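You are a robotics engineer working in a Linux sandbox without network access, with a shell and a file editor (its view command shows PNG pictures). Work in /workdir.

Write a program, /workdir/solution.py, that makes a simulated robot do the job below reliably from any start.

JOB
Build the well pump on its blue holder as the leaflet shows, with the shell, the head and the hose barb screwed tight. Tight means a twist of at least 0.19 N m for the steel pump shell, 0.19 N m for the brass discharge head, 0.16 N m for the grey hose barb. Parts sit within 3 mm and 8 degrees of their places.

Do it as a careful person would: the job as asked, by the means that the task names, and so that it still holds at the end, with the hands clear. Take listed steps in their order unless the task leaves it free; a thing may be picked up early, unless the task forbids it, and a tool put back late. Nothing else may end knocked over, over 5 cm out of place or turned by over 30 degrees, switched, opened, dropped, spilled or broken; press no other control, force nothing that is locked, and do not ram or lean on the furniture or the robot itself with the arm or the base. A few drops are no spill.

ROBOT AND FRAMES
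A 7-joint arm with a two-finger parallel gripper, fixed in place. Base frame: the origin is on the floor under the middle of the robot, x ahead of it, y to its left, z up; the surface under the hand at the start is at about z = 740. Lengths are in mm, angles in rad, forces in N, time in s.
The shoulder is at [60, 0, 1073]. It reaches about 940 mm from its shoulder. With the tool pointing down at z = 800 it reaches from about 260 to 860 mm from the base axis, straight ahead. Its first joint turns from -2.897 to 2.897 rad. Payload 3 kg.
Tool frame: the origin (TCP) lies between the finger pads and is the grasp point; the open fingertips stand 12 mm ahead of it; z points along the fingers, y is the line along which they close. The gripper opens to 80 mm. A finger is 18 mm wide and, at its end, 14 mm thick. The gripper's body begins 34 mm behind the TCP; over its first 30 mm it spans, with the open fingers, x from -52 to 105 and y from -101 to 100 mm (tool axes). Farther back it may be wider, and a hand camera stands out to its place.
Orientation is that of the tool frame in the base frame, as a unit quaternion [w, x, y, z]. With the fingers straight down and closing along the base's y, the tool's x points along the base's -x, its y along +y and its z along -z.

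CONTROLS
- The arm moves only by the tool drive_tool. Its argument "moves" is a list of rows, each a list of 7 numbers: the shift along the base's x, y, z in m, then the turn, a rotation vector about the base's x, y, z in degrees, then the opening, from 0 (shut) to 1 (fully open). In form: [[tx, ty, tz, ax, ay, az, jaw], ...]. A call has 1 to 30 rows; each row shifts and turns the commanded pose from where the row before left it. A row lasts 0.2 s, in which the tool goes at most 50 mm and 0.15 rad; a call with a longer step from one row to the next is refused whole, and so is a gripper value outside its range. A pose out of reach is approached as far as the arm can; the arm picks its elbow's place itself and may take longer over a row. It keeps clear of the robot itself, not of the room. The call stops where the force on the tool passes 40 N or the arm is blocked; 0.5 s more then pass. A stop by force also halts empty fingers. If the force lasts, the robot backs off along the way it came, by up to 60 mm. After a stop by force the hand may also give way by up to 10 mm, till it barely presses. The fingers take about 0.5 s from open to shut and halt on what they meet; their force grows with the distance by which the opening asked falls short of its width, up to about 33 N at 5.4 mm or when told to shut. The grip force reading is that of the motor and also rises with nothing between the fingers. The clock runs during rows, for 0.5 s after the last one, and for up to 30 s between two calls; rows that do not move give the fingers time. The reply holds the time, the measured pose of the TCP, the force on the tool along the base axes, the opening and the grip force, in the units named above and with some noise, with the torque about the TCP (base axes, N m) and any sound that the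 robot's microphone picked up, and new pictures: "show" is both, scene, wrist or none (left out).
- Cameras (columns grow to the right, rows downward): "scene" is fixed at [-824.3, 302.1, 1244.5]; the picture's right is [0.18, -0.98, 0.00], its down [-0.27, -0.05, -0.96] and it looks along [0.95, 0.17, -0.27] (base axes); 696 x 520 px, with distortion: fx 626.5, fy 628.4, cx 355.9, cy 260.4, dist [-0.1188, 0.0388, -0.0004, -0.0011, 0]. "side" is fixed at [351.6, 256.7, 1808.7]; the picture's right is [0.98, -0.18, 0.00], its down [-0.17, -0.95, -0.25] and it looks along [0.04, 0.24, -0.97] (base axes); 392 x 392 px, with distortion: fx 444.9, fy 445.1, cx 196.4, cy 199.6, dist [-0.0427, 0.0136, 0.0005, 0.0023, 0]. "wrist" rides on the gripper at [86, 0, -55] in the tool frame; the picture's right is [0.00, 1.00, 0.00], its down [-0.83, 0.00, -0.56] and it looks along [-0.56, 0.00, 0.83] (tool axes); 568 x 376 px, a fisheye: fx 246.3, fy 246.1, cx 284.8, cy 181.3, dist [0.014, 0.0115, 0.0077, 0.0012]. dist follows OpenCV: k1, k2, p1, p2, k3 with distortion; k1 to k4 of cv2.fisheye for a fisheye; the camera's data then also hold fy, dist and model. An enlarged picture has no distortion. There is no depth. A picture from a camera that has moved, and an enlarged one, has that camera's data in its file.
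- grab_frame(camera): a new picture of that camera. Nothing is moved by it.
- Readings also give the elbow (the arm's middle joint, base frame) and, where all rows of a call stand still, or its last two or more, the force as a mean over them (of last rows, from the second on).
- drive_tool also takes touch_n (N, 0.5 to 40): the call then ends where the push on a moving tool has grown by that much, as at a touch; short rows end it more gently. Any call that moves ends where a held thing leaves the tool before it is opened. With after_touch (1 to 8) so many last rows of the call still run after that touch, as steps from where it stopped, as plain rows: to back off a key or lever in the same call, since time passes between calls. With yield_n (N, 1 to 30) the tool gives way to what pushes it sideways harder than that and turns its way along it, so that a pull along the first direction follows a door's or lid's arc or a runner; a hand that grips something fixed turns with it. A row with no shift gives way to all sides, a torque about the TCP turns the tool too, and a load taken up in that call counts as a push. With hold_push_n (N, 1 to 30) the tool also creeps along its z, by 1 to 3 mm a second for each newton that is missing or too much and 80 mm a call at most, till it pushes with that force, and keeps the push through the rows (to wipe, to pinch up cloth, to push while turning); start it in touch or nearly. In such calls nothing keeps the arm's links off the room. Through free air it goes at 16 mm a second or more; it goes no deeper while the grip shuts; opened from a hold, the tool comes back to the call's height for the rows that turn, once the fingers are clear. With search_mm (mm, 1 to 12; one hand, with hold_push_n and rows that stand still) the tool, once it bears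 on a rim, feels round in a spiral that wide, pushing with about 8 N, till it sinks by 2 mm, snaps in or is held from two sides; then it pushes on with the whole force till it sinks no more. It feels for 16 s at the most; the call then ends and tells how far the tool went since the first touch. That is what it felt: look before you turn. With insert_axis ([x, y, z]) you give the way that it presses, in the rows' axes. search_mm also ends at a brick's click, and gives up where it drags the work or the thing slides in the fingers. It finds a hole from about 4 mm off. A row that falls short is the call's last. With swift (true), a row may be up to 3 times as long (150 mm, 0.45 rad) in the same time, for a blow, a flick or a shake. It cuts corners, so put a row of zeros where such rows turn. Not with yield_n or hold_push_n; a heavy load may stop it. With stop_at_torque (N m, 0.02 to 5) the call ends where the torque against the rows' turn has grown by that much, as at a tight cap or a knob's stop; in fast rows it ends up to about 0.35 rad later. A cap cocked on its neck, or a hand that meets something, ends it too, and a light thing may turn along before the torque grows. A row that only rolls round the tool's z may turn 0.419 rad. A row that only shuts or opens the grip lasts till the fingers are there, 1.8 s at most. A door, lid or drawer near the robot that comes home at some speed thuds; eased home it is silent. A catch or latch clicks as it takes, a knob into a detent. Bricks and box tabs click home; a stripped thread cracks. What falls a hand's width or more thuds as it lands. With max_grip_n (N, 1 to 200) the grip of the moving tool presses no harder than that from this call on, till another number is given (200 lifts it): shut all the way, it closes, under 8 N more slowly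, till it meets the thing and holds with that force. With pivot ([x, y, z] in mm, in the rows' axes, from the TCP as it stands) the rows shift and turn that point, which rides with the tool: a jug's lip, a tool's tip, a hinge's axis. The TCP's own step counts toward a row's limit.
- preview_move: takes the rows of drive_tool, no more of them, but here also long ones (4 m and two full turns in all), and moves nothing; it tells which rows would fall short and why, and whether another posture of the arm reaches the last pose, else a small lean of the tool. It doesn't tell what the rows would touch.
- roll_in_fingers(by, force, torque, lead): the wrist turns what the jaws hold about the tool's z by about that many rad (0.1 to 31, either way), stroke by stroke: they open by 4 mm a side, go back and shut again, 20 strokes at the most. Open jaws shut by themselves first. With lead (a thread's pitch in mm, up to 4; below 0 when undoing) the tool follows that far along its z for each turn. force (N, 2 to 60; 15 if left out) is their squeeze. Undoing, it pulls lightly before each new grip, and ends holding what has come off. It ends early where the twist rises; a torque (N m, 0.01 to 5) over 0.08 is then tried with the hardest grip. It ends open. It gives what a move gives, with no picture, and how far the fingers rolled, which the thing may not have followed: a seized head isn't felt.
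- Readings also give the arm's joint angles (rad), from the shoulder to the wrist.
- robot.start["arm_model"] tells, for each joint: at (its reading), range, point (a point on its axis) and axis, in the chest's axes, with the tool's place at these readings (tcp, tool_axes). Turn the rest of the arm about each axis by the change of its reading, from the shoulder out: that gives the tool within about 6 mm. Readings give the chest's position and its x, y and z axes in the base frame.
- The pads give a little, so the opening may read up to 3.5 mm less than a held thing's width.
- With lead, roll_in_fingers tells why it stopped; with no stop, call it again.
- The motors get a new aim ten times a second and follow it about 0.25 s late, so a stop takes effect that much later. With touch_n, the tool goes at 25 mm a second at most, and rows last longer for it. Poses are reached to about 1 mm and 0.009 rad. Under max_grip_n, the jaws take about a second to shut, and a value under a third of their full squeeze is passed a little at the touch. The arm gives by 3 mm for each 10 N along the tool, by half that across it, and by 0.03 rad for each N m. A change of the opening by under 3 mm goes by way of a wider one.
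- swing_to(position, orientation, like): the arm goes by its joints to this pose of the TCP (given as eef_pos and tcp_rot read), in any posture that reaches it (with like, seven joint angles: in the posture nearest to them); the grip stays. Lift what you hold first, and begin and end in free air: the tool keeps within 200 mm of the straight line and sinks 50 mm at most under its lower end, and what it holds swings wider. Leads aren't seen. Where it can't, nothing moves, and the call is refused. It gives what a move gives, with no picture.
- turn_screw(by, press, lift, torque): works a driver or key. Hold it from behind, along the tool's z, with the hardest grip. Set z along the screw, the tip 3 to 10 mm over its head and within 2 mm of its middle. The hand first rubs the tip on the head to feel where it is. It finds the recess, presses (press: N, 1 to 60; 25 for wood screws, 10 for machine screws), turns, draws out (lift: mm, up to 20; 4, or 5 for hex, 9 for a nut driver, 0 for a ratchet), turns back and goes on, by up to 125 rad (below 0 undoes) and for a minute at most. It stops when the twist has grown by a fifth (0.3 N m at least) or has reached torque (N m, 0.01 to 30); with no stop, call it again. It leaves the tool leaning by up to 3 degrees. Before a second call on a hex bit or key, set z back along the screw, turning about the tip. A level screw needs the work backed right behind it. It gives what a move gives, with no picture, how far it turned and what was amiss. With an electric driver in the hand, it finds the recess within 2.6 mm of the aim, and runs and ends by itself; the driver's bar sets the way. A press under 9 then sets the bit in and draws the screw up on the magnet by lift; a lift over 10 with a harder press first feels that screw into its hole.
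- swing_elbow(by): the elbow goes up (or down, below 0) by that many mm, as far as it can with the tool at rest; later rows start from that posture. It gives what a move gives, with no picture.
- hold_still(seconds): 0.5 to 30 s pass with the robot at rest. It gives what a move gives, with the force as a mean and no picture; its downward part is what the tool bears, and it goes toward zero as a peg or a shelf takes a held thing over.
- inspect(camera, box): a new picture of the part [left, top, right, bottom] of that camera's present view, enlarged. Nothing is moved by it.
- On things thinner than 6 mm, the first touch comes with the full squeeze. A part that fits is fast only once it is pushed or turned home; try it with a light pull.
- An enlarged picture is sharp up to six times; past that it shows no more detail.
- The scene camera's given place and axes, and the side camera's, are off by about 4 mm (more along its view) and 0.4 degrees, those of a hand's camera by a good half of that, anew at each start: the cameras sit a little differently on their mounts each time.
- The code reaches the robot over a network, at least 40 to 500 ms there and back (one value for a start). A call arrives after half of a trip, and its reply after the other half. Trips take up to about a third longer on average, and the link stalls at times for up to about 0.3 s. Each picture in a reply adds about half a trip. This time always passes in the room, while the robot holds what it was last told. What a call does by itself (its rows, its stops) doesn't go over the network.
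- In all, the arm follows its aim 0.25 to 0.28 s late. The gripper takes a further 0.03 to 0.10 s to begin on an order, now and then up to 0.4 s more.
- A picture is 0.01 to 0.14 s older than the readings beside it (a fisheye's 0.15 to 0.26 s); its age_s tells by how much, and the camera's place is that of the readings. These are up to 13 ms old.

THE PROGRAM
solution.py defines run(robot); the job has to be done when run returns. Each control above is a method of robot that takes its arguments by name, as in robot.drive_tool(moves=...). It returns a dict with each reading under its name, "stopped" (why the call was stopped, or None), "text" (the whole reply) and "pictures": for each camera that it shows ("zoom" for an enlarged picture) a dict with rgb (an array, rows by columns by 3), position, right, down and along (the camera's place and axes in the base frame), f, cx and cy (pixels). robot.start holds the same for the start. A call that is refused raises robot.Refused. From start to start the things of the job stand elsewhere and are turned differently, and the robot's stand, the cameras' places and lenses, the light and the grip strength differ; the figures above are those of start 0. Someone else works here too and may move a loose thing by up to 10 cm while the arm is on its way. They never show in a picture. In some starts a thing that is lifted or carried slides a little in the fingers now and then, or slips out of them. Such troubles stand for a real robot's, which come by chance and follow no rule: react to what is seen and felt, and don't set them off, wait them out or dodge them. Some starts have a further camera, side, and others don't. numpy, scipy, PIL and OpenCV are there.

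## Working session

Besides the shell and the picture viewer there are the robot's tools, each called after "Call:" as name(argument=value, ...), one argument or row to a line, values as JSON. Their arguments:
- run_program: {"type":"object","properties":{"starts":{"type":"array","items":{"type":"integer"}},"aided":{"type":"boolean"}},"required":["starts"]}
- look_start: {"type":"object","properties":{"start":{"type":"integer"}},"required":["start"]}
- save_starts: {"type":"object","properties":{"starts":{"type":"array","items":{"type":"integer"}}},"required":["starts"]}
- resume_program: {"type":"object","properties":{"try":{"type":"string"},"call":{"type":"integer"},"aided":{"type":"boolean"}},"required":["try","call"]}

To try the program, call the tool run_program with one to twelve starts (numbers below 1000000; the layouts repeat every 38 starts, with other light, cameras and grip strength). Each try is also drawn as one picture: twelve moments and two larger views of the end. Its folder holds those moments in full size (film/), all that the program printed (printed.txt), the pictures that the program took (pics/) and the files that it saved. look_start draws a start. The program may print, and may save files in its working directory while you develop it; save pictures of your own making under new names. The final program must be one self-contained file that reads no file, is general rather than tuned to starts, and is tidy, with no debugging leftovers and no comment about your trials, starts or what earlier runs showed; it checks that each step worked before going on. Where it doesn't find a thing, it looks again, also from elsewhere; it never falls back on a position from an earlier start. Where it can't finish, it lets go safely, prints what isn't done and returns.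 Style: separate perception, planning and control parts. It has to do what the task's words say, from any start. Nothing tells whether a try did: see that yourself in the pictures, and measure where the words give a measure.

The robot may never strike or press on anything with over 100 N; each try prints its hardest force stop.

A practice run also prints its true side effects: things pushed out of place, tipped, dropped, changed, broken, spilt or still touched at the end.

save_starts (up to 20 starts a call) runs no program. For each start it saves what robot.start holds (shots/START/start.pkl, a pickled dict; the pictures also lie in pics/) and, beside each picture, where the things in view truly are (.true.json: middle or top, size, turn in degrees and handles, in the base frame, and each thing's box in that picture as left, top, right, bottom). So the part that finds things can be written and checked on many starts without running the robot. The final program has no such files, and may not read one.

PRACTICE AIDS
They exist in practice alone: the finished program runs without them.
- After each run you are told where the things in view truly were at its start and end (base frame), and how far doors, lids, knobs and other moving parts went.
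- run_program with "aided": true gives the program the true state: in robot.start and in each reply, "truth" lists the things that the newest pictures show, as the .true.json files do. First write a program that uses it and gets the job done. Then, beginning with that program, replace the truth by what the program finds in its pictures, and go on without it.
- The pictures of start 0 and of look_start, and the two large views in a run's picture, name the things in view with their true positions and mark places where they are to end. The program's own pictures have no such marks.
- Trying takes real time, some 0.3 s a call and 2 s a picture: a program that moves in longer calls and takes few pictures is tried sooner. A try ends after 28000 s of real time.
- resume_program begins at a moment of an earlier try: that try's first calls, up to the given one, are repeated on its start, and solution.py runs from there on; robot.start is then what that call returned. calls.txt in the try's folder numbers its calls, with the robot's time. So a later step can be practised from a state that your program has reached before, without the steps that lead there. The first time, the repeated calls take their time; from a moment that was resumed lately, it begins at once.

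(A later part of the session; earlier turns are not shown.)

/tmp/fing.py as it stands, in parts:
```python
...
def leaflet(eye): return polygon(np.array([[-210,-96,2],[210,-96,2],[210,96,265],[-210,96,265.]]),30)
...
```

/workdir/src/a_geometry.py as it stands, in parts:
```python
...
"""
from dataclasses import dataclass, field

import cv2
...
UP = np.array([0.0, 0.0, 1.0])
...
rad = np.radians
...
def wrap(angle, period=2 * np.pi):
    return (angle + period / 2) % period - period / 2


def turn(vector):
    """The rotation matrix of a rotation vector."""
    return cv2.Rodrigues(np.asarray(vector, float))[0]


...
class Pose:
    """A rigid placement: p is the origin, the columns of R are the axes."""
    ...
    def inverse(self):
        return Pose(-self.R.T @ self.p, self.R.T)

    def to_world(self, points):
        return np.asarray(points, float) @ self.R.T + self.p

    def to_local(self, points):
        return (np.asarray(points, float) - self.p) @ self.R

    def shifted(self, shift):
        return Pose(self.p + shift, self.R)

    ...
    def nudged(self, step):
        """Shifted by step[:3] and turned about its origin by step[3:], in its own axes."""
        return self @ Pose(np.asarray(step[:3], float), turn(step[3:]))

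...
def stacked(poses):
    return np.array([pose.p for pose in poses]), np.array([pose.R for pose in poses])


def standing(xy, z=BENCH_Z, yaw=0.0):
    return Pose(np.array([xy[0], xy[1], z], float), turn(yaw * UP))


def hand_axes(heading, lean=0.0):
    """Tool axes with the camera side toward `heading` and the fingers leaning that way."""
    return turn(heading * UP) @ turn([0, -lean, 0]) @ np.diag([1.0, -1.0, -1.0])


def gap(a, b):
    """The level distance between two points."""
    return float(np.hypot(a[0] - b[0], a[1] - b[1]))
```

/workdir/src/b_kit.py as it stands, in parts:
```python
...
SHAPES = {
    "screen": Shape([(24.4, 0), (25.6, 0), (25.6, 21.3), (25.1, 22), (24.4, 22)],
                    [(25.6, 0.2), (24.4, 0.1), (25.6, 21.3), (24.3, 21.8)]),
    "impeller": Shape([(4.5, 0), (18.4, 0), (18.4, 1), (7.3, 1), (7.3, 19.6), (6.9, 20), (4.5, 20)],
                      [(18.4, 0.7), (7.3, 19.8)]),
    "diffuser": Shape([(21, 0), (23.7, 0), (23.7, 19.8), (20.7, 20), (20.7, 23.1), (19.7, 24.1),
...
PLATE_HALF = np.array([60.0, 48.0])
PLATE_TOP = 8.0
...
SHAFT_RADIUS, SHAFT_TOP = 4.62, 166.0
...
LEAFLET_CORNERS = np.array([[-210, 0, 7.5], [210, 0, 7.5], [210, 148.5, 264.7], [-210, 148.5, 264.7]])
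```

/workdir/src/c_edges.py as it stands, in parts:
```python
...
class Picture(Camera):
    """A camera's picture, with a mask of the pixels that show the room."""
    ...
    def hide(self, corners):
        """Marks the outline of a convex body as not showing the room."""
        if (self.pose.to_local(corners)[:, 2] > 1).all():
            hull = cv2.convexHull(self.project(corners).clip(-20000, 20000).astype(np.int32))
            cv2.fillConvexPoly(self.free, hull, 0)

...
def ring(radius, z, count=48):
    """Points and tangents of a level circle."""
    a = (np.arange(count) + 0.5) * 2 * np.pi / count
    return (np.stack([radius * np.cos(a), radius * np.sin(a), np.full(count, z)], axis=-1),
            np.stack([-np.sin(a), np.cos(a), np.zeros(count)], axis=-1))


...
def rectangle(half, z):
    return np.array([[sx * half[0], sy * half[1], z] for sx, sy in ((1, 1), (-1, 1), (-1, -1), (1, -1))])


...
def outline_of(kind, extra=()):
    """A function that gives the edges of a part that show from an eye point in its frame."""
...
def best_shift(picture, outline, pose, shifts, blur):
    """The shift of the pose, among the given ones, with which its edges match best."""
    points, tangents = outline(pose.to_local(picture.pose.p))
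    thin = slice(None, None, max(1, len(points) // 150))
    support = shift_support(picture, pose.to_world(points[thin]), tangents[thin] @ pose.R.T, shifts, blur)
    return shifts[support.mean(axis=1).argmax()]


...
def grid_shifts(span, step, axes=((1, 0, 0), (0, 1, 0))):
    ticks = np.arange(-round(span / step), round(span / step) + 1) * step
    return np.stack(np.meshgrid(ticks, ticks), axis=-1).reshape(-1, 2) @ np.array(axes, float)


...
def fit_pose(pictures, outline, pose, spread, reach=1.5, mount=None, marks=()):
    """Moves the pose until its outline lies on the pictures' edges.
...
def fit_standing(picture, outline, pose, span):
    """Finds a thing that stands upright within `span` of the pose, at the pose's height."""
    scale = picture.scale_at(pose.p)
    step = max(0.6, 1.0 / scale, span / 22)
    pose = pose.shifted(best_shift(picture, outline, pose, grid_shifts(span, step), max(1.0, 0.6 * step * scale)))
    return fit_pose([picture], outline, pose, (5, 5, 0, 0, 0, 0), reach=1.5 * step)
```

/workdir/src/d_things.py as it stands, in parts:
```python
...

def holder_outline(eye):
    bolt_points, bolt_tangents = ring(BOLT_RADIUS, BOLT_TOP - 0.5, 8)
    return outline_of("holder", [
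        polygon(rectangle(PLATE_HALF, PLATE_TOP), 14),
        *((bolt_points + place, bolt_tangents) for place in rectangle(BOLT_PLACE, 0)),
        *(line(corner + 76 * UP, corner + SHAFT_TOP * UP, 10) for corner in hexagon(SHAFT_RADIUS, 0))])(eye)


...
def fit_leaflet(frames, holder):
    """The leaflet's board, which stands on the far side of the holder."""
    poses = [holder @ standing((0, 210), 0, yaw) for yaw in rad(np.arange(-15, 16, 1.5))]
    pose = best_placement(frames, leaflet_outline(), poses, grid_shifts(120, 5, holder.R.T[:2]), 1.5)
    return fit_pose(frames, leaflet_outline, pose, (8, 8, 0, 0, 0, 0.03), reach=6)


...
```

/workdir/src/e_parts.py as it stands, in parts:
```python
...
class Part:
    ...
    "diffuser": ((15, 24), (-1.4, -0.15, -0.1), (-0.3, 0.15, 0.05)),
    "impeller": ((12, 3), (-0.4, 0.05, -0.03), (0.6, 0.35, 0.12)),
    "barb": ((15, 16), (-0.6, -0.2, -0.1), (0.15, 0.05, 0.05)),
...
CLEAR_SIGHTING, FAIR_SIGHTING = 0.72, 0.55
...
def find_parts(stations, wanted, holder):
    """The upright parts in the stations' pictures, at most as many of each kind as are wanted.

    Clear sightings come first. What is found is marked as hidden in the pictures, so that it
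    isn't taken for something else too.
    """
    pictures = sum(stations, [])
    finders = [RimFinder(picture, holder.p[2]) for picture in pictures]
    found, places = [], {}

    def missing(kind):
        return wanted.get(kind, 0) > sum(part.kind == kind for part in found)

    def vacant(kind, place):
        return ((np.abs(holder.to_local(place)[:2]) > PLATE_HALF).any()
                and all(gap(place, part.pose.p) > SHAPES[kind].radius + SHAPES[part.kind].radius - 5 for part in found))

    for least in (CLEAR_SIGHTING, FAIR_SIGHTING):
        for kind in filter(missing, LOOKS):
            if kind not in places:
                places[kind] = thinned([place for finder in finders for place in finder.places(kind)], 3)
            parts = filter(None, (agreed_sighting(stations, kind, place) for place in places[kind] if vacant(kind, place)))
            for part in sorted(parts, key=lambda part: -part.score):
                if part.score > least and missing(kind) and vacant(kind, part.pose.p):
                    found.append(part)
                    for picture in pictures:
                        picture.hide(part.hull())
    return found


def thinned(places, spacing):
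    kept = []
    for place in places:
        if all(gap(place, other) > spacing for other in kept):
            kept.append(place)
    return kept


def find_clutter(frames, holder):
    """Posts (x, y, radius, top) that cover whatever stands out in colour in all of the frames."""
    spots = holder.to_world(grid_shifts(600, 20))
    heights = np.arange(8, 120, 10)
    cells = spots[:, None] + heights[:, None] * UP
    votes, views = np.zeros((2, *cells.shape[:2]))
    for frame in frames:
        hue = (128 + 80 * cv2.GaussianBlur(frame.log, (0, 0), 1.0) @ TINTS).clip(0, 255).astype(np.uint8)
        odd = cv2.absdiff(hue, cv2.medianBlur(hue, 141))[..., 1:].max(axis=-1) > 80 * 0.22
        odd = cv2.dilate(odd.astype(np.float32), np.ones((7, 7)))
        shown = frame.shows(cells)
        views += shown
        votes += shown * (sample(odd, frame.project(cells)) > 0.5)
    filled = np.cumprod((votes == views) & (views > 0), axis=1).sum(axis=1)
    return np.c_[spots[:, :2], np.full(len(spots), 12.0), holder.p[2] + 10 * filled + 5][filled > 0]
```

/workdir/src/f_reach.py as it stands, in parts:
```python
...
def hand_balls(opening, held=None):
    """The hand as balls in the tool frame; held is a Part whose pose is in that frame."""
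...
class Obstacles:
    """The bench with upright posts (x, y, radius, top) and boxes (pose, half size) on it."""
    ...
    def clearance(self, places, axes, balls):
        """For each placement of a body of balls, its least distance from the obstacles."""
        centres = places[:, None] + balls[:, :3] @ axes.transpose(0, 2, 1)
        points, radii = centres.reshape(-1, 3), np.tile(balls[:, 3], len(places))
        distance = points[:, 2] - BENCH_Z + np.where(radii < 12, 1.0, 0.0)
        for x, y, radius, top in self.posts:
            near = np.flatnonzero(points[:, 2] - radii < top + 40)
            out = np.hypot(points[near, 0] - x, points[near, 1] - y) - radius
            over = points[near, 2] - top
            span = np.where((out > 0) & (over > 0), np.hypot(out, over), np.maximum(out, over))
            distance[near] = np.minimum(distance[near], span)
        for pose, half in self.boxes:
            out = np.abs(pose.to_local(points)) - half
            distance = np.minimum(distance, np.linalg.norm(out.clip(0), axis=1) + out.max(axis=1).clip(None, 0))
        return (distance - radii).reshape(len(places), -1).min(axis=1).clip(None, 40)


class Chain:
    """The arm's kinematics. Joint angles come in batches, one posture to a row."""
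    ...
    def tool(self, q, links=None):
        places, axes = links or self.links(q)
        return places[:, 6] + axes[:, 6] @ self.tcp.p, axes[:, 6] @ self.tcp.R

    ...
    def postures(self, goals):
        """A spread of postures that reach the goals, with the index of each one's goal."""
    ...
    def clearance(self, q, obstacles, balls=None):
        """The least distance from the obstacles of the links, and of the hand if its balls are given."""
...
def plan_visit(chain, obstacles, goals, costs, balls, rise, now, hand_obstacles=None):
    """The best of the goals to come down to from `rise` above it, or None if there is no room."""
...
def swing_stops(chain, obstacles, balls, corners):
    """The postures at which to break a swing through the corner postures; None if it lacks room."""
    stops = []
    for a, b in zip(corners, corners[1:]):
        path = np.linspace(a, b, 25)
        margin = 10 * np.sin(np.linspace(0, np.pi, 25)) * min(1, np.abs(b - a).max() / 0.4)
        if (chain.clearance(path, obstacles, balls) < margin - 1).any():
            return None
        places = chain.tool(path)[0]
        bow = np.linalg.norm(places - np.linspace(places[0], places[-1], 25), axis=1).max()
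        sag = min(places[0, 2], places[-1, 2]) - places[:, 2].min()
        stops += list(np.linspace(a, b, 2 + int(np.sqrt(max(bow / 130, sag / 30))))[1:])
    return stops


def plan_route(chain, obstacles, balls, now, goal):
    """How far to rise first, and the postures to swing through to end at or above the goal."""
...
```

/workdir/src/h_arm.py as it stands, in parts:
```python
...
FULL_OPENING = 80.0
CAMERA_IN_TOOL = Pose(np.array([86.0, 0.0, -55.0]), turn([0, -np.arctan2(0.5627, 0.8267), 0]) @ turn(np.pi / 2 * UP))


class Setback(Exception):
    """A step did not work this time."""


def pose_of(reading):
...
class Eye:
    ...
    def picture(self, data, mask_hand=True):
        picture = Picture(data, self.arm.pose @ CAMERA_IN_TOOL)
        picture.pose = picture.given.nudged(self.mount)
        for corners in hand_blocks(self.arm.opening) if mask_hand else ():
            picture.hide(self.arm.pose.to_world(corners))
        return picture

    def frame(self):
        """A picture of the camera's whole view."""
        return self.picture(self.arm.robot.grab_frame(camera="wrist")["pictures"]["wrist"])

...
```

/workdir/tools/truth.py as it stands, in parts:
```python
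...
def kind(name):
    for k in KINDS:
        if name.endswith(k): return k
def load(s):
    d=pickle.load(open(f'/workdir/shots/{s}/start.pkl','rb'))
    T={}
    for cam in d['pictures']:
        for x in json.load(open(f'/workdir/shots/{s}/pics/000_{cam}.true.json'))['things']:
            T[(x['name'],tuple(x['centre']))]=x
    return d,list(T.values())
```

View /tmp/a.png

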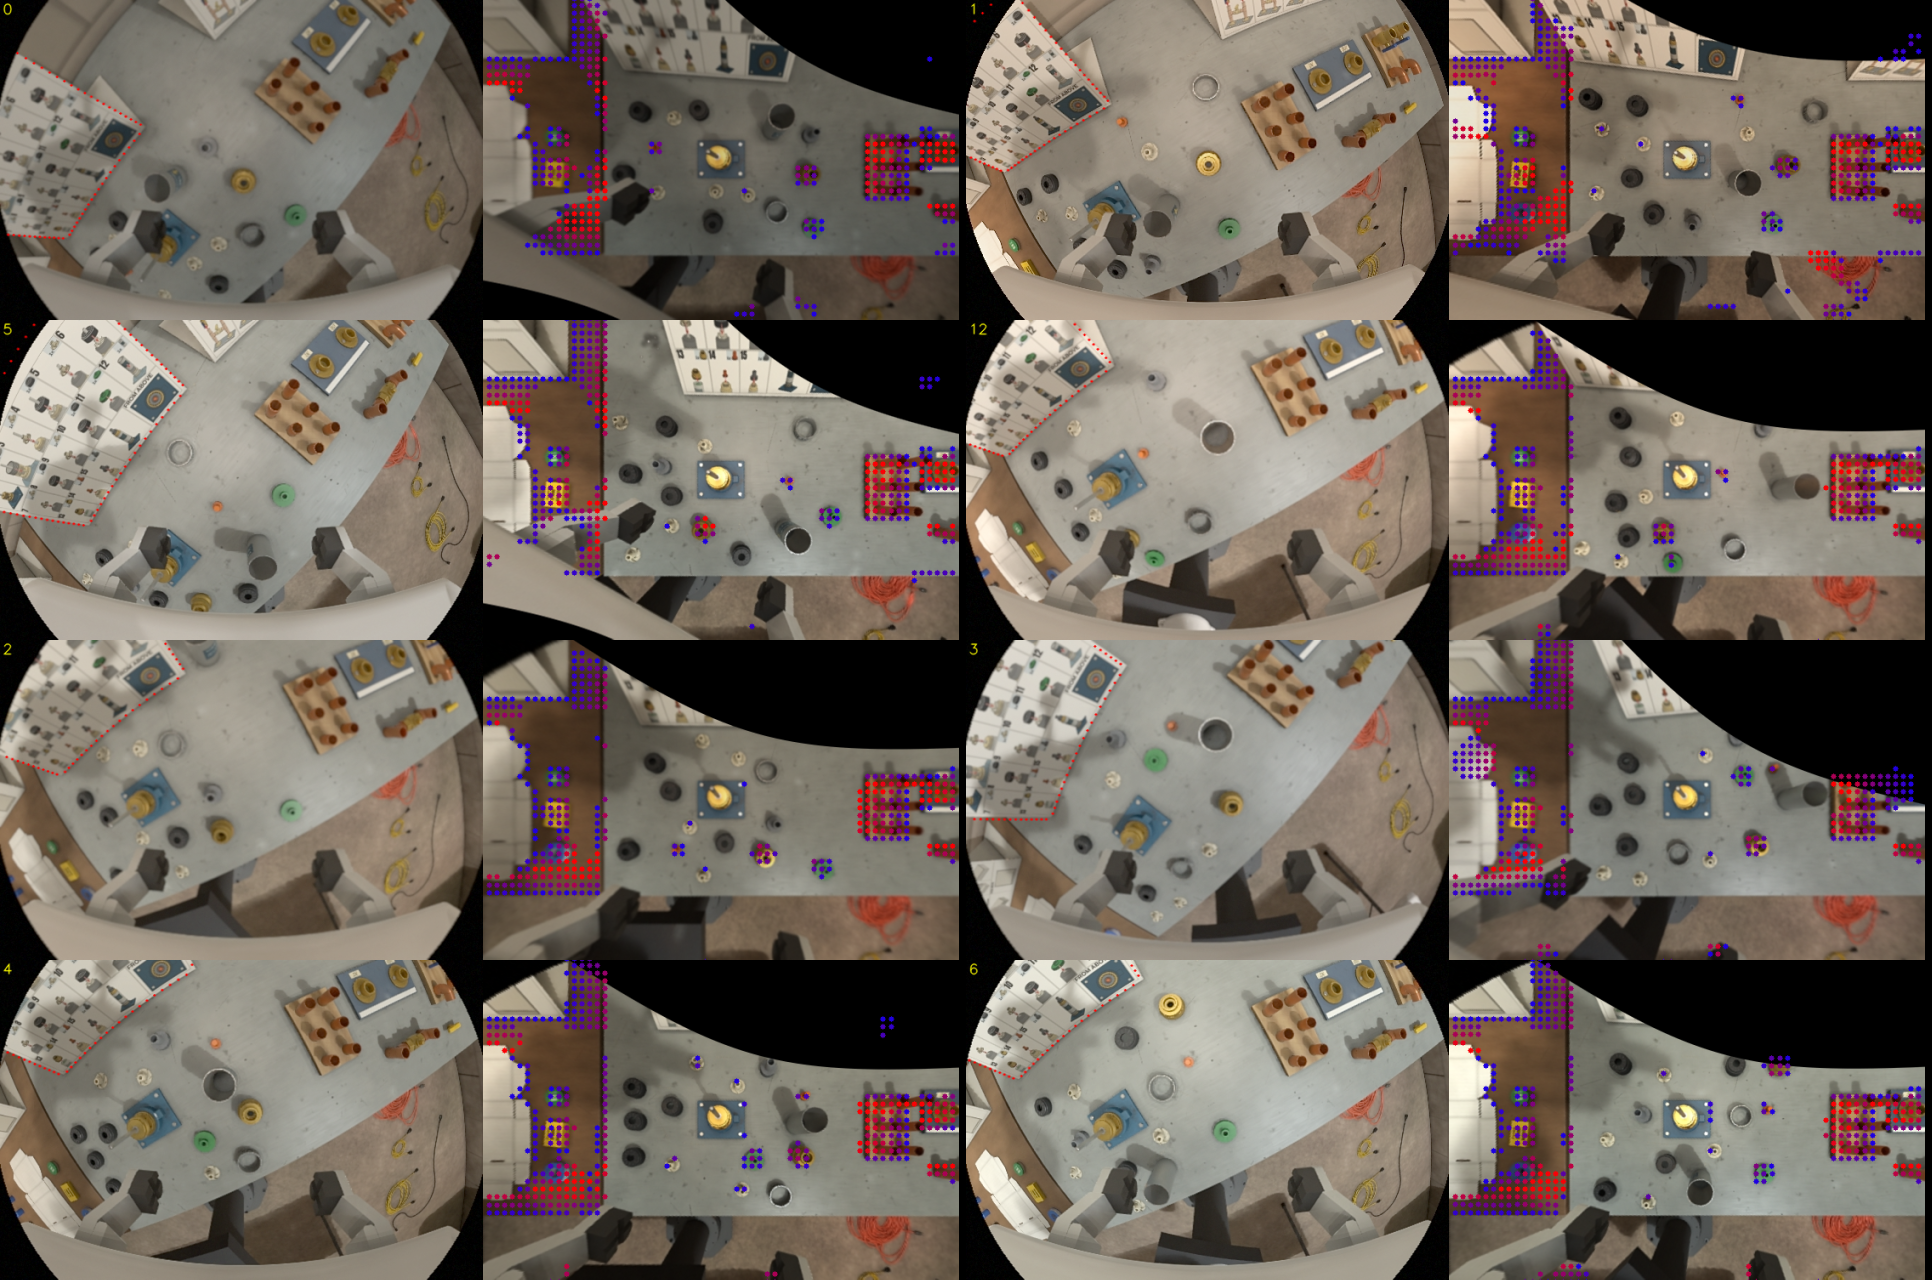

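```bash
cd /workdir; python - <<'EOF'
s=open('src/e_parts.py').read()
s=s.replace('''        odd = cv2.dilate(odd.astype(np.float32), np.ones((7, 7)))
''','''        busy = np.ptp([cv2.dilate(frame.log, np.ones((7, 7))), cv2.erode(frame.log, np.ones((7, 7)))], axis=0)
        odd = cv2.dilate(np.float32(odd & (busy.max(axis=-1) > 0.3)), np.ones((7, 7)))
''').replace('''np.ptp([cv2.dilate(frame.log, np.ones((7, 7))), cv2.erode(frame.log, np.ones((7, 7)))], axis=0)''','''cv2.morphologyEx(frame.log, cv2.MORPH_GRADIENT, np.ones((7, 7)))''')
s=s.replace("for least in (CLEAR_SIGHTING, FAIR_SIGHTING):","for least in np.linspace(CLEAR_SIGHTING, FAIR_SIGHTING, 3):")
s=s.replace('''def find_clutter(''','''def exact_outline(kind):
    return impeller_outline if kind == "impeller" else outline_of(kind)


def fit_close(picture, part):
    """The exact pose of an upright part from near by, with the turn of an impeller's bore."""
    fit = fit_standing(picture, outline_of(part.kind), part.pose, 5)
    if part.kind != "impeller":
        return fit
    return max((fit_pose([picture], impeller_outline, fit.pose.nudged([0, 0, 0, 0, 0, yaw]), (2, 2, 0, 0, 0, 0.3))
                for yaw in rad([-20, 0, 20])), key=lambda fit: fit.match)


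def fit_held(picture, part, tool):
    """The pose of a part in the fingers, which may have slid along them or swivelled between them."""
    outline, spin = exact_outline(part.kind), 0.1 * (part.kind == "impeller")
    near = fit_pose([picture], outline, part.pose, (2, 2, 0, 0.03, 0.03, spin), reach=2)
    steady = gap(near.pose.p, part.pose.p) < 1.5
    if steady and near.match > 0.6:
        return near
    grip = tool.inverse() @ part.pose
    fits = []
    for swivel in rad(np.arange(-20, 21, 5)):
        pose = tool.nudged([0, 0, 0, 0, swivel, 0]) @ grip
        pose = pose.shifted(best_shift(picture, outline, pose, grid_shifts(12, 0.8, tool.R.T[::2]), 2.5))
        fits.append(fit_pose([picture], outline, pose, (3, 3, 3, 0.1, 0.1, spin), reach=2))
    wide = max(fits, key=lambda fit: fit.match)
    return wide if wide.match > near.match + 0.1 * steady else near


def fit_on_axis(picture, kind, holder, heights):
    """The best fit of a part that is threaded on the pump's axis at one of the heights."""
    outline = outline_of(kind)
    pose = holder.shifted(heights[0] * UP)
    fits = []
    for span in np.array_split(heights - heights[0], max(1, len(heights) // 16)):
        start = pose.shifted(best_shift(picture, outline, pose, span[:, None] * UP, 2.0))
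        fits.append(fit_pose([picture], outline, start, (0.5, 0.5, 3, 0.05, 0.05, 0), reach=1.5))
    return max(fits, key=lambda fit: fit.match)


def find_clutter(''')
open('src/e_parts.py','w').write(s)

s=open('src/b_kit.py').read()
s+='''

@dataclass(frozen=True)
class Grip:
    """Where the fingers take a kind of part: across what width, how high, and over what ledge."""
    width: float
    height: float
    ledge: float = 0.0
    force: float = 20.0

    def height_at(self, lean):
        return max(self.height, self.ledge + 1.5 + 12.3 * np.cos(lean) + 9 * np.sin(lean))


GRIPS = {
    "screen": Grip(51.2, 18), "impeller": Grip(14.6, 21, 7.2), "diffuser": Grip(47.4, 19),
    "bearing": Grip(17.8, 24, 10), "shell": Grip(51.6, 90, 0, 30), "head": Grip(44, 33, 19, 30),
    "poppet": Grip(12, 22, 6), "barb": Grip(21.6, 33, 16, 25),
}
WRENCH_GRIPS = {"shell": GRIPS["shell"], "head": GRIPS["head"], "barb": Grip(39.4, 16.5)}


@dataclass(frozen=True)
class Step:
    """A step of the leaflet. Heights are those of the part's foot over the holder's."""
    number: int
    kind: str
    rest: float             # where the part comes to rest when it is put on
    gate: float             # just above where it begins to fit snugly
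    glide: float = 0.0      # how far it is guided down by its fit, once let go
    twist: float = 0.0      # for a screwed part, the twist in N m that counts as tight

    @property
    def hover(self):
        return max(SHAFT_TOP + 9, self.rest + 27 * (self.kind == "barb"), self.gate + 6)

    @property
    def seat(self):
        return self.rest - (THREAD_TRAVEL if self.twist else 0)

    def __str__(self):
        return f"step {self.number} ({self.kind})"


THREAD_PITCH, THREAD_TRAVEL = 1.5, 4.5
STEPS = [
    Step(2, "screen", 38, 73, glide=25),
    *(step for stage in range(4) for step in (
        Step(3 + 2 * stage, "impeller", 75 + 20 * stage, 168, glide=47),
        Step(4 + 2 * stage, "diffuser", 70 + 20 * stage, 79 + 20 * stage))),
    Step(11, "bearing", 150, 168),
    Step(12, "shell", 65, 172, twist=0.19),
    Step(13, "head", 165.5, 172, twist=0.19),
    Step(14, "poppet", 195, 208, glide=6),
    Step(15, "barb", 199.5, 209, twist=0.16),
]
'''
open('src/b_kit.py','w').write(s)

s=open('src/f_reach.py').read()
s=s.replace('''        for x, y, radius, top in self.posts:
''','''        outside = np.maximum(points[:, :2].min(axis=0) - self.posts[:, :2], self.posts[:, :2] - points[:, :2].max(axis=0))
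        gaps = np.maximum(outside.max(axis=1) - self.posts[:, 2], points[:, 2].min() - self.posts[:, 3])
        for x, y, radius, top in self.posts[gaps < radii.max() + 40]:
''')
s=s.replace('''        path = np.linspace(a, b, 25)
        margin = 10 * np.sin(np.linspace(0, np.pi, 25)) * min(1, np.abs(b - a).max() / 0.4)
        if (chain.clearance(path, obstacles, balls) < margin - 1).any():
''','''        path, share = np.linspace(a, b, 25), np.linspace(0, 1, 25)
        room = chain.clearance(path, obstacles, balls)
        margin = 10 * np.sin(np.pi * share) * min(1, np.abs(b - a).max() / 0.4) + min(room[0], 0) * (1 - share ** 2)
        if (room < margin - 1).any():
''')
open('src/f_reach.py','w').write(s)
s=open('src/a_geometry.py').read()
s=s.replace("from dataclasses import dataclass, field\n","from collections import Counter\nfrom dataclasses import dataclass\n")
open('src/a_geometry.py','w').write(s)
s=open('src/h_arm.py').read()
cam=s[s.index("CAMERA_IN_TOOL ="):s.index("\n\n\nclass Setback")]
s=s.replace("\n"+cam,""); open('src/h_arm.py','w').write(s)
s=open('src/d_things.py').read()
s=s.replace("def holder_outline(eye):",cam+"\n\n\ndef holder_outline(eye):"); open('src/d_things.py','w').write(s)
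EOF
cat > src/g_plan.py <<'EOF'


# =============================================================================
# Planning: the bench as it is known, and what to do on it
# =============================================================================

HEADINGS = rad(np.arange(0, 360, 15))
LEANS = rad([0, 15, 30, 43])
LOOK_RISE = 130.0           # how far over its grasp the hand stops to look at a part
JAW_PLAY = 14.0             # how much wider than a part the fingers come down
UNKNOWN_TOP = 275.0         # how high anything may stand on a bench that isn't surveyed yet
LOOSE_TOP = 112.0           # how high a loose part may stand wherever someone has put it


def slab(height):
    return standing((0, 0)), np.array([2000.0, 2000.0, height])


class World:
    """What is known of the bench."""

    def __init__(self):
        self.holder = None
        self.leaflet = None
        self.clutter = np.zeros((0, 4))
        self.kit_area = None        # the outline of the places where the kit's parts stood
        self.parts = []
        self.built = []

    def wanted(self):
        """How many parts of each kind are not on the pump yet."""
        return Counter(step.kind for step in STEPS if step not in self.built)

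    def pump_posts(self, built, slim=0.0):
        rings = [(50 - slim, 31), (27 - slim, 75), (SHAFT_RADIUS + 0.2, SHAFT_TOP)]
        rings += [(SHAPES[step.kind].radius - slim, step.seat + SHAPES[step.kind].height) for step in built]
        return [[*self.holder.p[:2], radius, self.holder.p[2] + top] for radius, top in rings]

    def fixed_boxes(self):
        """The holder's plate, the leaflet, and whatever may stand behind the kit and beside the leaflet."""
        foot, top = LEAFLET_CORNERS[1:3] * [0, 1, 1]
        board = Pose((foot + top) / 2, turn([np.arctan2(*(top - foot)[:0:-1]), 0, 0]))
        half = np.array([LEAFLET_CORNERS[1, 0] + 6, np.linalg.norm(top - foot) / 2 + 6, 6])
        boxes = [(self.holder, np.r_[PLATE_HALF, 12]), (self.leaflet @ board, half)]
        if self.kit_area is not None:
            low, high = (edge(self.holder.to_local(self.kit_area), axis=0) for edge in (np.min, np.max))
            back = self.holder.to_local(self.leaflet.p)[1] - 15
            for x, y in ((low[0] - 555, back), (high[0] + 555, back), (0, max(back, high[1]) + 70)):
                boxes.append((self.holder @ standing((x, y), 0) @ board, np.r_[500, half[1:]]))
        return boxes

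    def obstacles(self, without=(), built=None, slim=0.0, floor=0.0):
        """What the arm has to keep off; `built` stands in for the steps done so far."""
        if self.leaflet is None:
            return Obstacles([], [slab(UNKNOWN_TOP)])
        posts = self.pump_posts(self.built if built is None else built, slim) + self.clutter.tolist()
        for part in self.parts:
            if part not in without:
                hull = part.hull()
                middle = part.pose.to_world(SHAPES[part.kind].height / 2 * UP)
                posts.append([*middle[:2], max(gap(point, middle) for point in hull) + 1.5, hull[:, 2].max()])
        return Obstacles(posts, self.fixed_boxes() + [slab(floor)] * (floor > 0))

    def hide_fixed(self, picture):
        """Marks the leaflet and the pump as hidden in a picture."""
        picture.hide(self.leaflet.to_world(LEAFLET_CORNERS))
        picture.hide(self.holder.to_world(np.r_[rectangle(PLATE_HALF, 0), rectangle(PLATE_HALF, PLATE_TOP)]))
        for _, _, radius, top in self.pump_posts(self.built)[1:]:
            picture.hide(self.holder.to_world(np.r_[ring(radius, 0, 16)[0], ring(radius, top - self.holder.p[2], 16)[0]]))


def view_pose(point, heading, lean, distance, off_axis):
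    """The tool pose from which the camera sees the point, off_axis toward its picture's top."""
    camera = Pose(np.zeros(3), hand_axes(heading, lean)) @ CAMERA_IN_TOOL
    ray = camera.R @ [0, -np.sin(off_axis), np.cos(off_axis)]
    return Pose(point - distance * ray - camera.p, hand_axes(heading, lean))


def grasp_pose(part, heading, lean):
    return Pose(part.pose.to_world(GRIPS[part.kind].height_at(lean) * UP), hand_axes(heading, lean))


class Planner:
    """Chooses grasps, places and postures. `now` is the arm's present posture."""

    def __init__(self, chain, world):
        self.chain, self.world = chain, world

    def view(self, point, heading, leans, distance, off_axis, opening, now):
        options = [(side, lean) for side in rad([0, -15, 15, -30, 30, -50, 50]) for lean in rad(leans)]
        return plan_visit(self.chain, self.world.obstacles(floor=LOOSE_TOP),
                          [view_pose(point, heading + side, lean, distance, off_axis) for side, lean in options],
                          [2.5 * abs(side) + 3 * abs(lean - rad(leans[0])) for side, lean in options],
                          hand_balls(opening), 0, now)

    def grasp(self, part, leans, now, without=(), built=None):
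        """The best visit to take a part with one of the leans, or None."""
        options = [(heading, lean) for lean in leans for heading in HEADINGS]
        if not options:
            return None
        return plan_visit(self.chain, self.world.obstacles(without, built),
                          [grasp_pose(part, *option) for option in options], [2.0 * lean for _, lean in options],
                          hand_balls(GRIPS[part.kind].width + JAW_PLAY), LOOK_RISE, now,
                          self.world.obstacles([part, *without], built, slim=4.0 * self.on_pump(part)))

    def on_pump(self, part):
        return gap(part.pose.p, self.world.holder.p) < 20

    def pump_goal(self, held, height, yaw):
        """The tool pose that has the held part on the pump's axis."""
        return self.world.holder @ standing((0, 0), height, yaw) @ held.pose.inverse()

    def lowest_reach(self, step, held):
        """How low the hand can bring the held part on the pump; None if that isn't low enough."""
        heights = np.arange(step.hover, step.rest - 0.1, -0.5)
        pump = Obstacles(self.world.pump_posts(STEPS[:STEPS.index(step)], slim=4.0), [])
        room = pump.clearance(*stacked([self.pump_goal(held, height, 0) for height in heights]),
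                              hand_balls(GRIPS[step.kind].width + 4))
        lowest = max(heights[room < 0], default=step.rest - 0.5) + 0.5
        return lowest if lowest <= step.rest + step.glide else None

    def fitting_leans(self, step):
        """The leans of those grasps with which the step's part can be put on."""
        part = Part(step.kind, standing((0, 0)))
        leans = LEANS[:2] if step.kind == "impeller" else LEANS
        return [lean for lean in leans if self.lowest_reach(
            step, Part(step.kind, grasp_pose(part, 0, lean).inverse() @ part.pose)) is not None]

    def placing(self, step, held, now):
        """The visit that puts the held part on, the part's yaw and the lowest height; or None."""
        lowest = self.lowest_reach(step, held)
        if lowest is None:
            return None
        yaws = HEADINGS[::4] if step.kind == "impeller" else HEADINGS
        visit = plan_visit(self.chain, self.world.obstacles(), [self.pump_goal(held, lowest, yaw) for yaw in yaws],
                           np.zeros(len(yaws)), hand_balls(GRIPS[step.kind].width + 8), step.hover - lowest, now,
                           self.world.obstacles(slim=4.0))
        return visit and (visit, yaws[visit.choice], lowest)

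    def wrench(self, step, now):
        """The visit to take a part that rests on its thread from straight above."""
        grip = WRENCH_GRIPS[step.kind]
        place = self.world.holder.p + (step.rest + grip.height) * UP
        return plan_visit(self.chain, self.world.obstacles(), [Pose(place, hand_axes(h)) for h in HEADINGS],
                          np.zeros(len(HEADINGS)), hand_balls(grip.width + JAW_PLAY),
                          SHAPES[step.kind].height - grip.height + 30, now, self.world.obstacles(slim=4.0))

    def spare_places(self, kind):
        """Open places within the kit's area, the roomiest and handiest first."""
        holder, posts = self.world.holder, self.world.obstacles().posts
        spots = holder.to_world(grid_shifts(400, 20))
        outline = cv2.convexHull(self.world.kit_area[:, :2].astype(np.float32))
        spots = spots[[cv2.pointPolygonTest(outline, (x, y), False) > 0 for x, y, _ in spots.tolist()]]
        room = (np.linalg.norm(spots[:, None, :2] - posts[:, :2], axis=2) - posts[:, 2]).min(axis=1) - SHAPES[kind].radius
        apart = np.linalg.norm(spots - holder.p, axis=1)
        reach = np.linalg.norm((spots - self.chain.shoulder)[:, :2], axis=1)
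        merit = room.clip(None, 70) + 0.3 * apart.clip(None, 220) - 0.2 * (np.abs(reach - 520) - 120).clip(0)
        order = [index for index in np.argsort(-merit) if room[index] > 18 and apart[index] > 115]
        return thinned(spots[order], 45)

    def parking(self, held, now, keep_free=None):
        """A visit that stands the held part where it is easy to take again, and its pose there."""
        step = next(step for step in STEPS if step.kind == held.kind and step not in self.world.built)
        leans, built = self.fitting_leans(step), STEPS[:STEPS.index(step)]
        fallback = None
        for spot in self.spare_places(held.kind)[:14]:
            poses = [Pose(spot, turn(yaw * UP)) for yaw in HEADINGS]
            visit = plan_visit(self.chain, self.world.obstacles(), [pose @ held.pose.inverse() for pose in poses],
                               np.zeros(len(poses)), hand_balls(GRIPS[held.kind].width + JAW_PLAY), LOOK_RISE, now)
            if visit is not None:
                plan = visit, poses[visit.choice]
                fallback = fallback or plan
                if ((keep_free is None or gap(spot, keep_free.pose.p) > 170)
                        and self.grasp(Part(held.kind, plan[1]), leans, now, built=built)):
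                    return plan
        return fallback

    def best_grasp(self, parts, leans, now):
        """The part that is easiest to take and the visit for it, or None."""
        plans = [(part, self.grasp(part, leans, now)) for part in parts]
        return min((plan for plan in plans if plan[1]), key=lambda plan: plan[1].cost, default=None)

    def blocker(self, part, now):
        """A neighbour that keeps the hand from the part and the visit to take it away, or None."""
        near = sorted((other for other in self.world.parts if other is not part and gap(other.pose.p, part.pose.p) < 200),
                      key=lambda other: gap(other.pose.p, part.pose.p))
        for group in [[other] for other in near] + [near[:count] for count in range(2, len(near) + 1)]:
            if self.grasp(part, LEANS, now, without=group):
                plan = self.best_grasp(group, LEANS, now)
                if plan:
                    return plan
        return None

    def soon_out_of_reach(self, now):
        """The parts that the growing pump would keep the hand from when their turn comes."""
        parts = []
        for index, step in enumerate(STEPS):
            if step not in self.world.built and step.number > 12:
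                gone = [part for part in self.world.parts if part.kind in {done.kind for done in STEPS[:index]}]
                parts += [part for part in self.world.parts if part.kind == step.kind
                          and not self.grasp(part, LEANS, now, without=gone, built=STEPS[:index])]
        return parts
EOF
cat > /tmp/plan.py <<'EOF'
exec(open('/workdir/tools/dev.py').read())
sys.path.insert(0,'/workdir/tools'); import truth
HS=pickle.load(open('/workdir/tools/holders.pkl','rb'))
def world(s):
    st,T=truth.load(s); w=World(); xy,yaw=HS[s]; yaw=round(yaw/(np.pi/4))*np.pi/4 if s!=5 else -np.pi/4
    w.holder=standing(xy,740,yaw)
    w.parts=[Part(truth.kind(x['name']),standing(x['centre'])) for x in T if truth.kind(x['name'])]
    lf=[x for x in T if x['name']=='well pump leaflet']
    if lf: w.leaflet=standing(lf[0]['centre'],740,rad(lf[0]['yaw']))@standing((0,-97),0)
    else: w.leaflet=Pose(*pickle.load(open('/tmp/leaf.pkl','rb'))[s])
    w.kit_area=np.array([p.pose.p for p in w.parts])
    w.clutter=np.array([[*w.holder.to_world([x,y,0])[:2],12,835] for x in range(380,480,20) for y in range(-100,81,20)]+[[*w.holder.to_world([x,y,0])[:2],12,800] for x in (-440,-420,-400,-380) for y in range(-160,81,20)])
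    return st,w
if __name__=='__main__':
  for s in map(int,sys.argv[1:]):
    t=time.time(); st,w=world(s); c=Chain(st); P=Planner(c,w); q=np.array(st['joint angles']); log=[]
    def take(part,v):
        global q
        r=plan_route(c,w.obstacles(floor=LOOSE_TOP),hand_balls(GRIPS[part.kind].width+14),q,v.posture_above)
        if r is None: log.append('NOROUTE')
        q=v.posture_above; w.parts.remove(part); return Part(part.kind,v.pose.inverse()@part.pose)
    def park(part,v,keep=None):
        global q
        h=take(part,v); r=P.parking(h,q,keep)
        if r is None: log.append('NOPARK'); w.parts.append(part); return
        if plan_route(c,w.obstacles(floor=LOOSE_TOP),hand_balls(GRIPS[part.kind].width,h),q,r[0].posture_above) is None: log.append('NOROUTE')
        w.parts.append(Part(h.kind,r[1])); q=r[0].posture_above
    for step in STEPS:
        if step.number in (2,12):
            for p in P.soon_out_of_reach(q):
                r=P.best_grasp([p],LEANS,q); log.append('early-'+p.kind+('' if r else '?'))
                if r: park(*r)
        leans=P.fitting_leans(step)
        if s==0: print(step,np.degrees(leans))
        for k in range(5):
            mine=[p for p in w.parts if p.kind==step.kind]; r=P.best_grasp(mine,leans,q)
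            if r: break
            r2=P.best_grasp(mine,LEANS,q)
            if r2: log.append(f'fetch{step.number}'); park(*r2); continue
            b=next(filter(None,(P.blocker(p,q) for p in mine)),None)
            if b: log.append(f'block{step.number}-{b[0].kind}'); park(*b,mine[0]); continue
            break
        if not r: log.append(f'FAIL{step.number} {w.holder.to_local(mine[0].pose.p).round()} r{gap(mine[0].pose.p,c.shoulder):.0f}'); w.parts.remove(mine[0]); w.built.append(step); continue
        h=take(*r); pl=P.placing(step,h,q); lean=round(np.degrees(np.arccos(-r[1].pose.R[2,2])))
        if pl is None: log.append(f'NOPLACE{step.number}')
        else:
            if plan_route(c,w.obstacles(floor=LOOSE_TOP),hand_balls(GRIPS[h.kind].width,h),q,pl[0].posture_above) is None: log.append('NOROUTE')
            q=pl[0].posture_above; log.append(str(lean))
        w.built.append(step)
        if step.twist:
            v=P.wrench(step,q)
            if v is None: log.append('NOWRENCH')
            else: q=v.posture_above
    print(s,round(time.time()-t),' '.join(log),flush=True)
EOF
cat > /tmp/leaf.py <<'EOF'
exec(open('/workdir/tools/dev.py').read())
sys.path.insert(0,'/workdir/tools'); import truth
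HS=pickle.load(open('/workdir/tools/holders.pkl','rb')); out={}
for s in range(38):
    st,T=truth.load(s); xy,yaw=HS[s]; yaw=round(yaw/(np.pi/4))*np.pi/4 if s!=5 else -np.pi/4; H=standing(xy,740,yaw)
    f=fit_leaflet([Picture(st['pictures'][k]) for k in ('scene','side')],H); out[s]=(f.pose.p,f.pose.R)
    print(s,round(np.degrees(yaw)),H.to_local(f.pose.p)[:2].round(),round(np.degrees(wrap(f.pose.yaw-yaw))),round(f.match,2),end=' | ')
pickle.dump(out,open('/tmp/leaf.pkl','wb'))
EOF
python /tmp/leaf.py; echo; python /tmp/plan.py 0 1
```

```text
0 0 [-37. 212.] -4 0.75 | 1 -45 [-80. 240.] -6 0.61 | 2 0 [  9. 187.] -1 0.63 | 3 -135 [ 55. 214.] 5 0.72 | 4 0 [ 49. 221.] -1 0.8 | 5 -45 [119. 217.] 0 0.77 | 6 -45 [  1. 243.] -3 0.76 | 7 0 [ 54. 221.] 3 0.5 | 8 -45 [ 32. 252.] -1 0.92 | 9 0 [ 44. 248.] 0 0.72 | 10 0 [-13. 187.] 6 0.8 | 11 0 [-59. 218.] -1 0.67 | 12 -45 [-80. 228.] -3 0.67 | 13 0 [-20. 221.] -8 0.85 | 14 0 [ 57. 210.] -3 0.53 | 15 -45 [-49. 231.] -6 0.89 | 16 -45 [-70. 210.] -6 0.62 | 17 -45 [-67. 232.] -4 0.46 | 18 0 [ 67. 224.] -2 0.56 | 19 0 [103. 210.] -2 0.44 | 20 -90 [  5. 231.] -3 0.84 | 21 0 [ 41. 224.] -3 0.71 | 22 -45 [ 13. 223.] -2 0.61 | 23 0 [-70. 198.] 0 0.58 | 24 -90 [  2. 230.] 1 0.64 | 25 0 [ 83. 221.] 6 0.73 | 26 0 [ -6. 221.] -2 0.59 | 27 0 [-23. 188.] -3 0.79 | 28 0 [ 81. 221.] -6 0.64 | 29 0 [-21. 220.] 2 0.7 | 30 0 [-40. 230.] 3 0.58 | 31 0 [-44. 230.] -1 0.75 | 32 -90 [-47. 228.] 8 0.43 | 33 0 [-67. 238.] 0 0.73 | 34 -45 [ 97. 243.] 6 0.46 | 35 0 [-27. 179.] 1 0.57 | 36 0 [ 31. 224.] -6 0.73 | 37 0 [-47. 222.] 7 0.44 | 
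step 2 (screen) [43.]
step 3 (impeller) [ 0. 15.]
step 4 (diffuser) [43.]
step 5 (impeller) [ 0. 15.]
step 6 (diffuser) [43.]
step 7 (impeller) [ 0. 15.]
step 8 (diffuser) [43.]
step 9 (impeller) [ 0. 15.]
step 10 (diffuser) [ 0. 15. 30. 43.]
step 11 (bearing) [ 0. 15. 30. 43.]
step 12 (shell) [ 0. 15. 30. 43.]
step 13 (head) [ 0. 15. 30. 43.]
step 14 (poppet) [ 0. 15. 30. 43.]
step 15 (barb) [ 0. 15. 30. 43.]
0 14 43 0 43 0 43 0 43 0 0 0 0 0 NOPLACE14 43
1 13 FAIL2 [325. 119.   0.] r886 0 43 0 43 0 43 0 15 0 0 0 43 0
```

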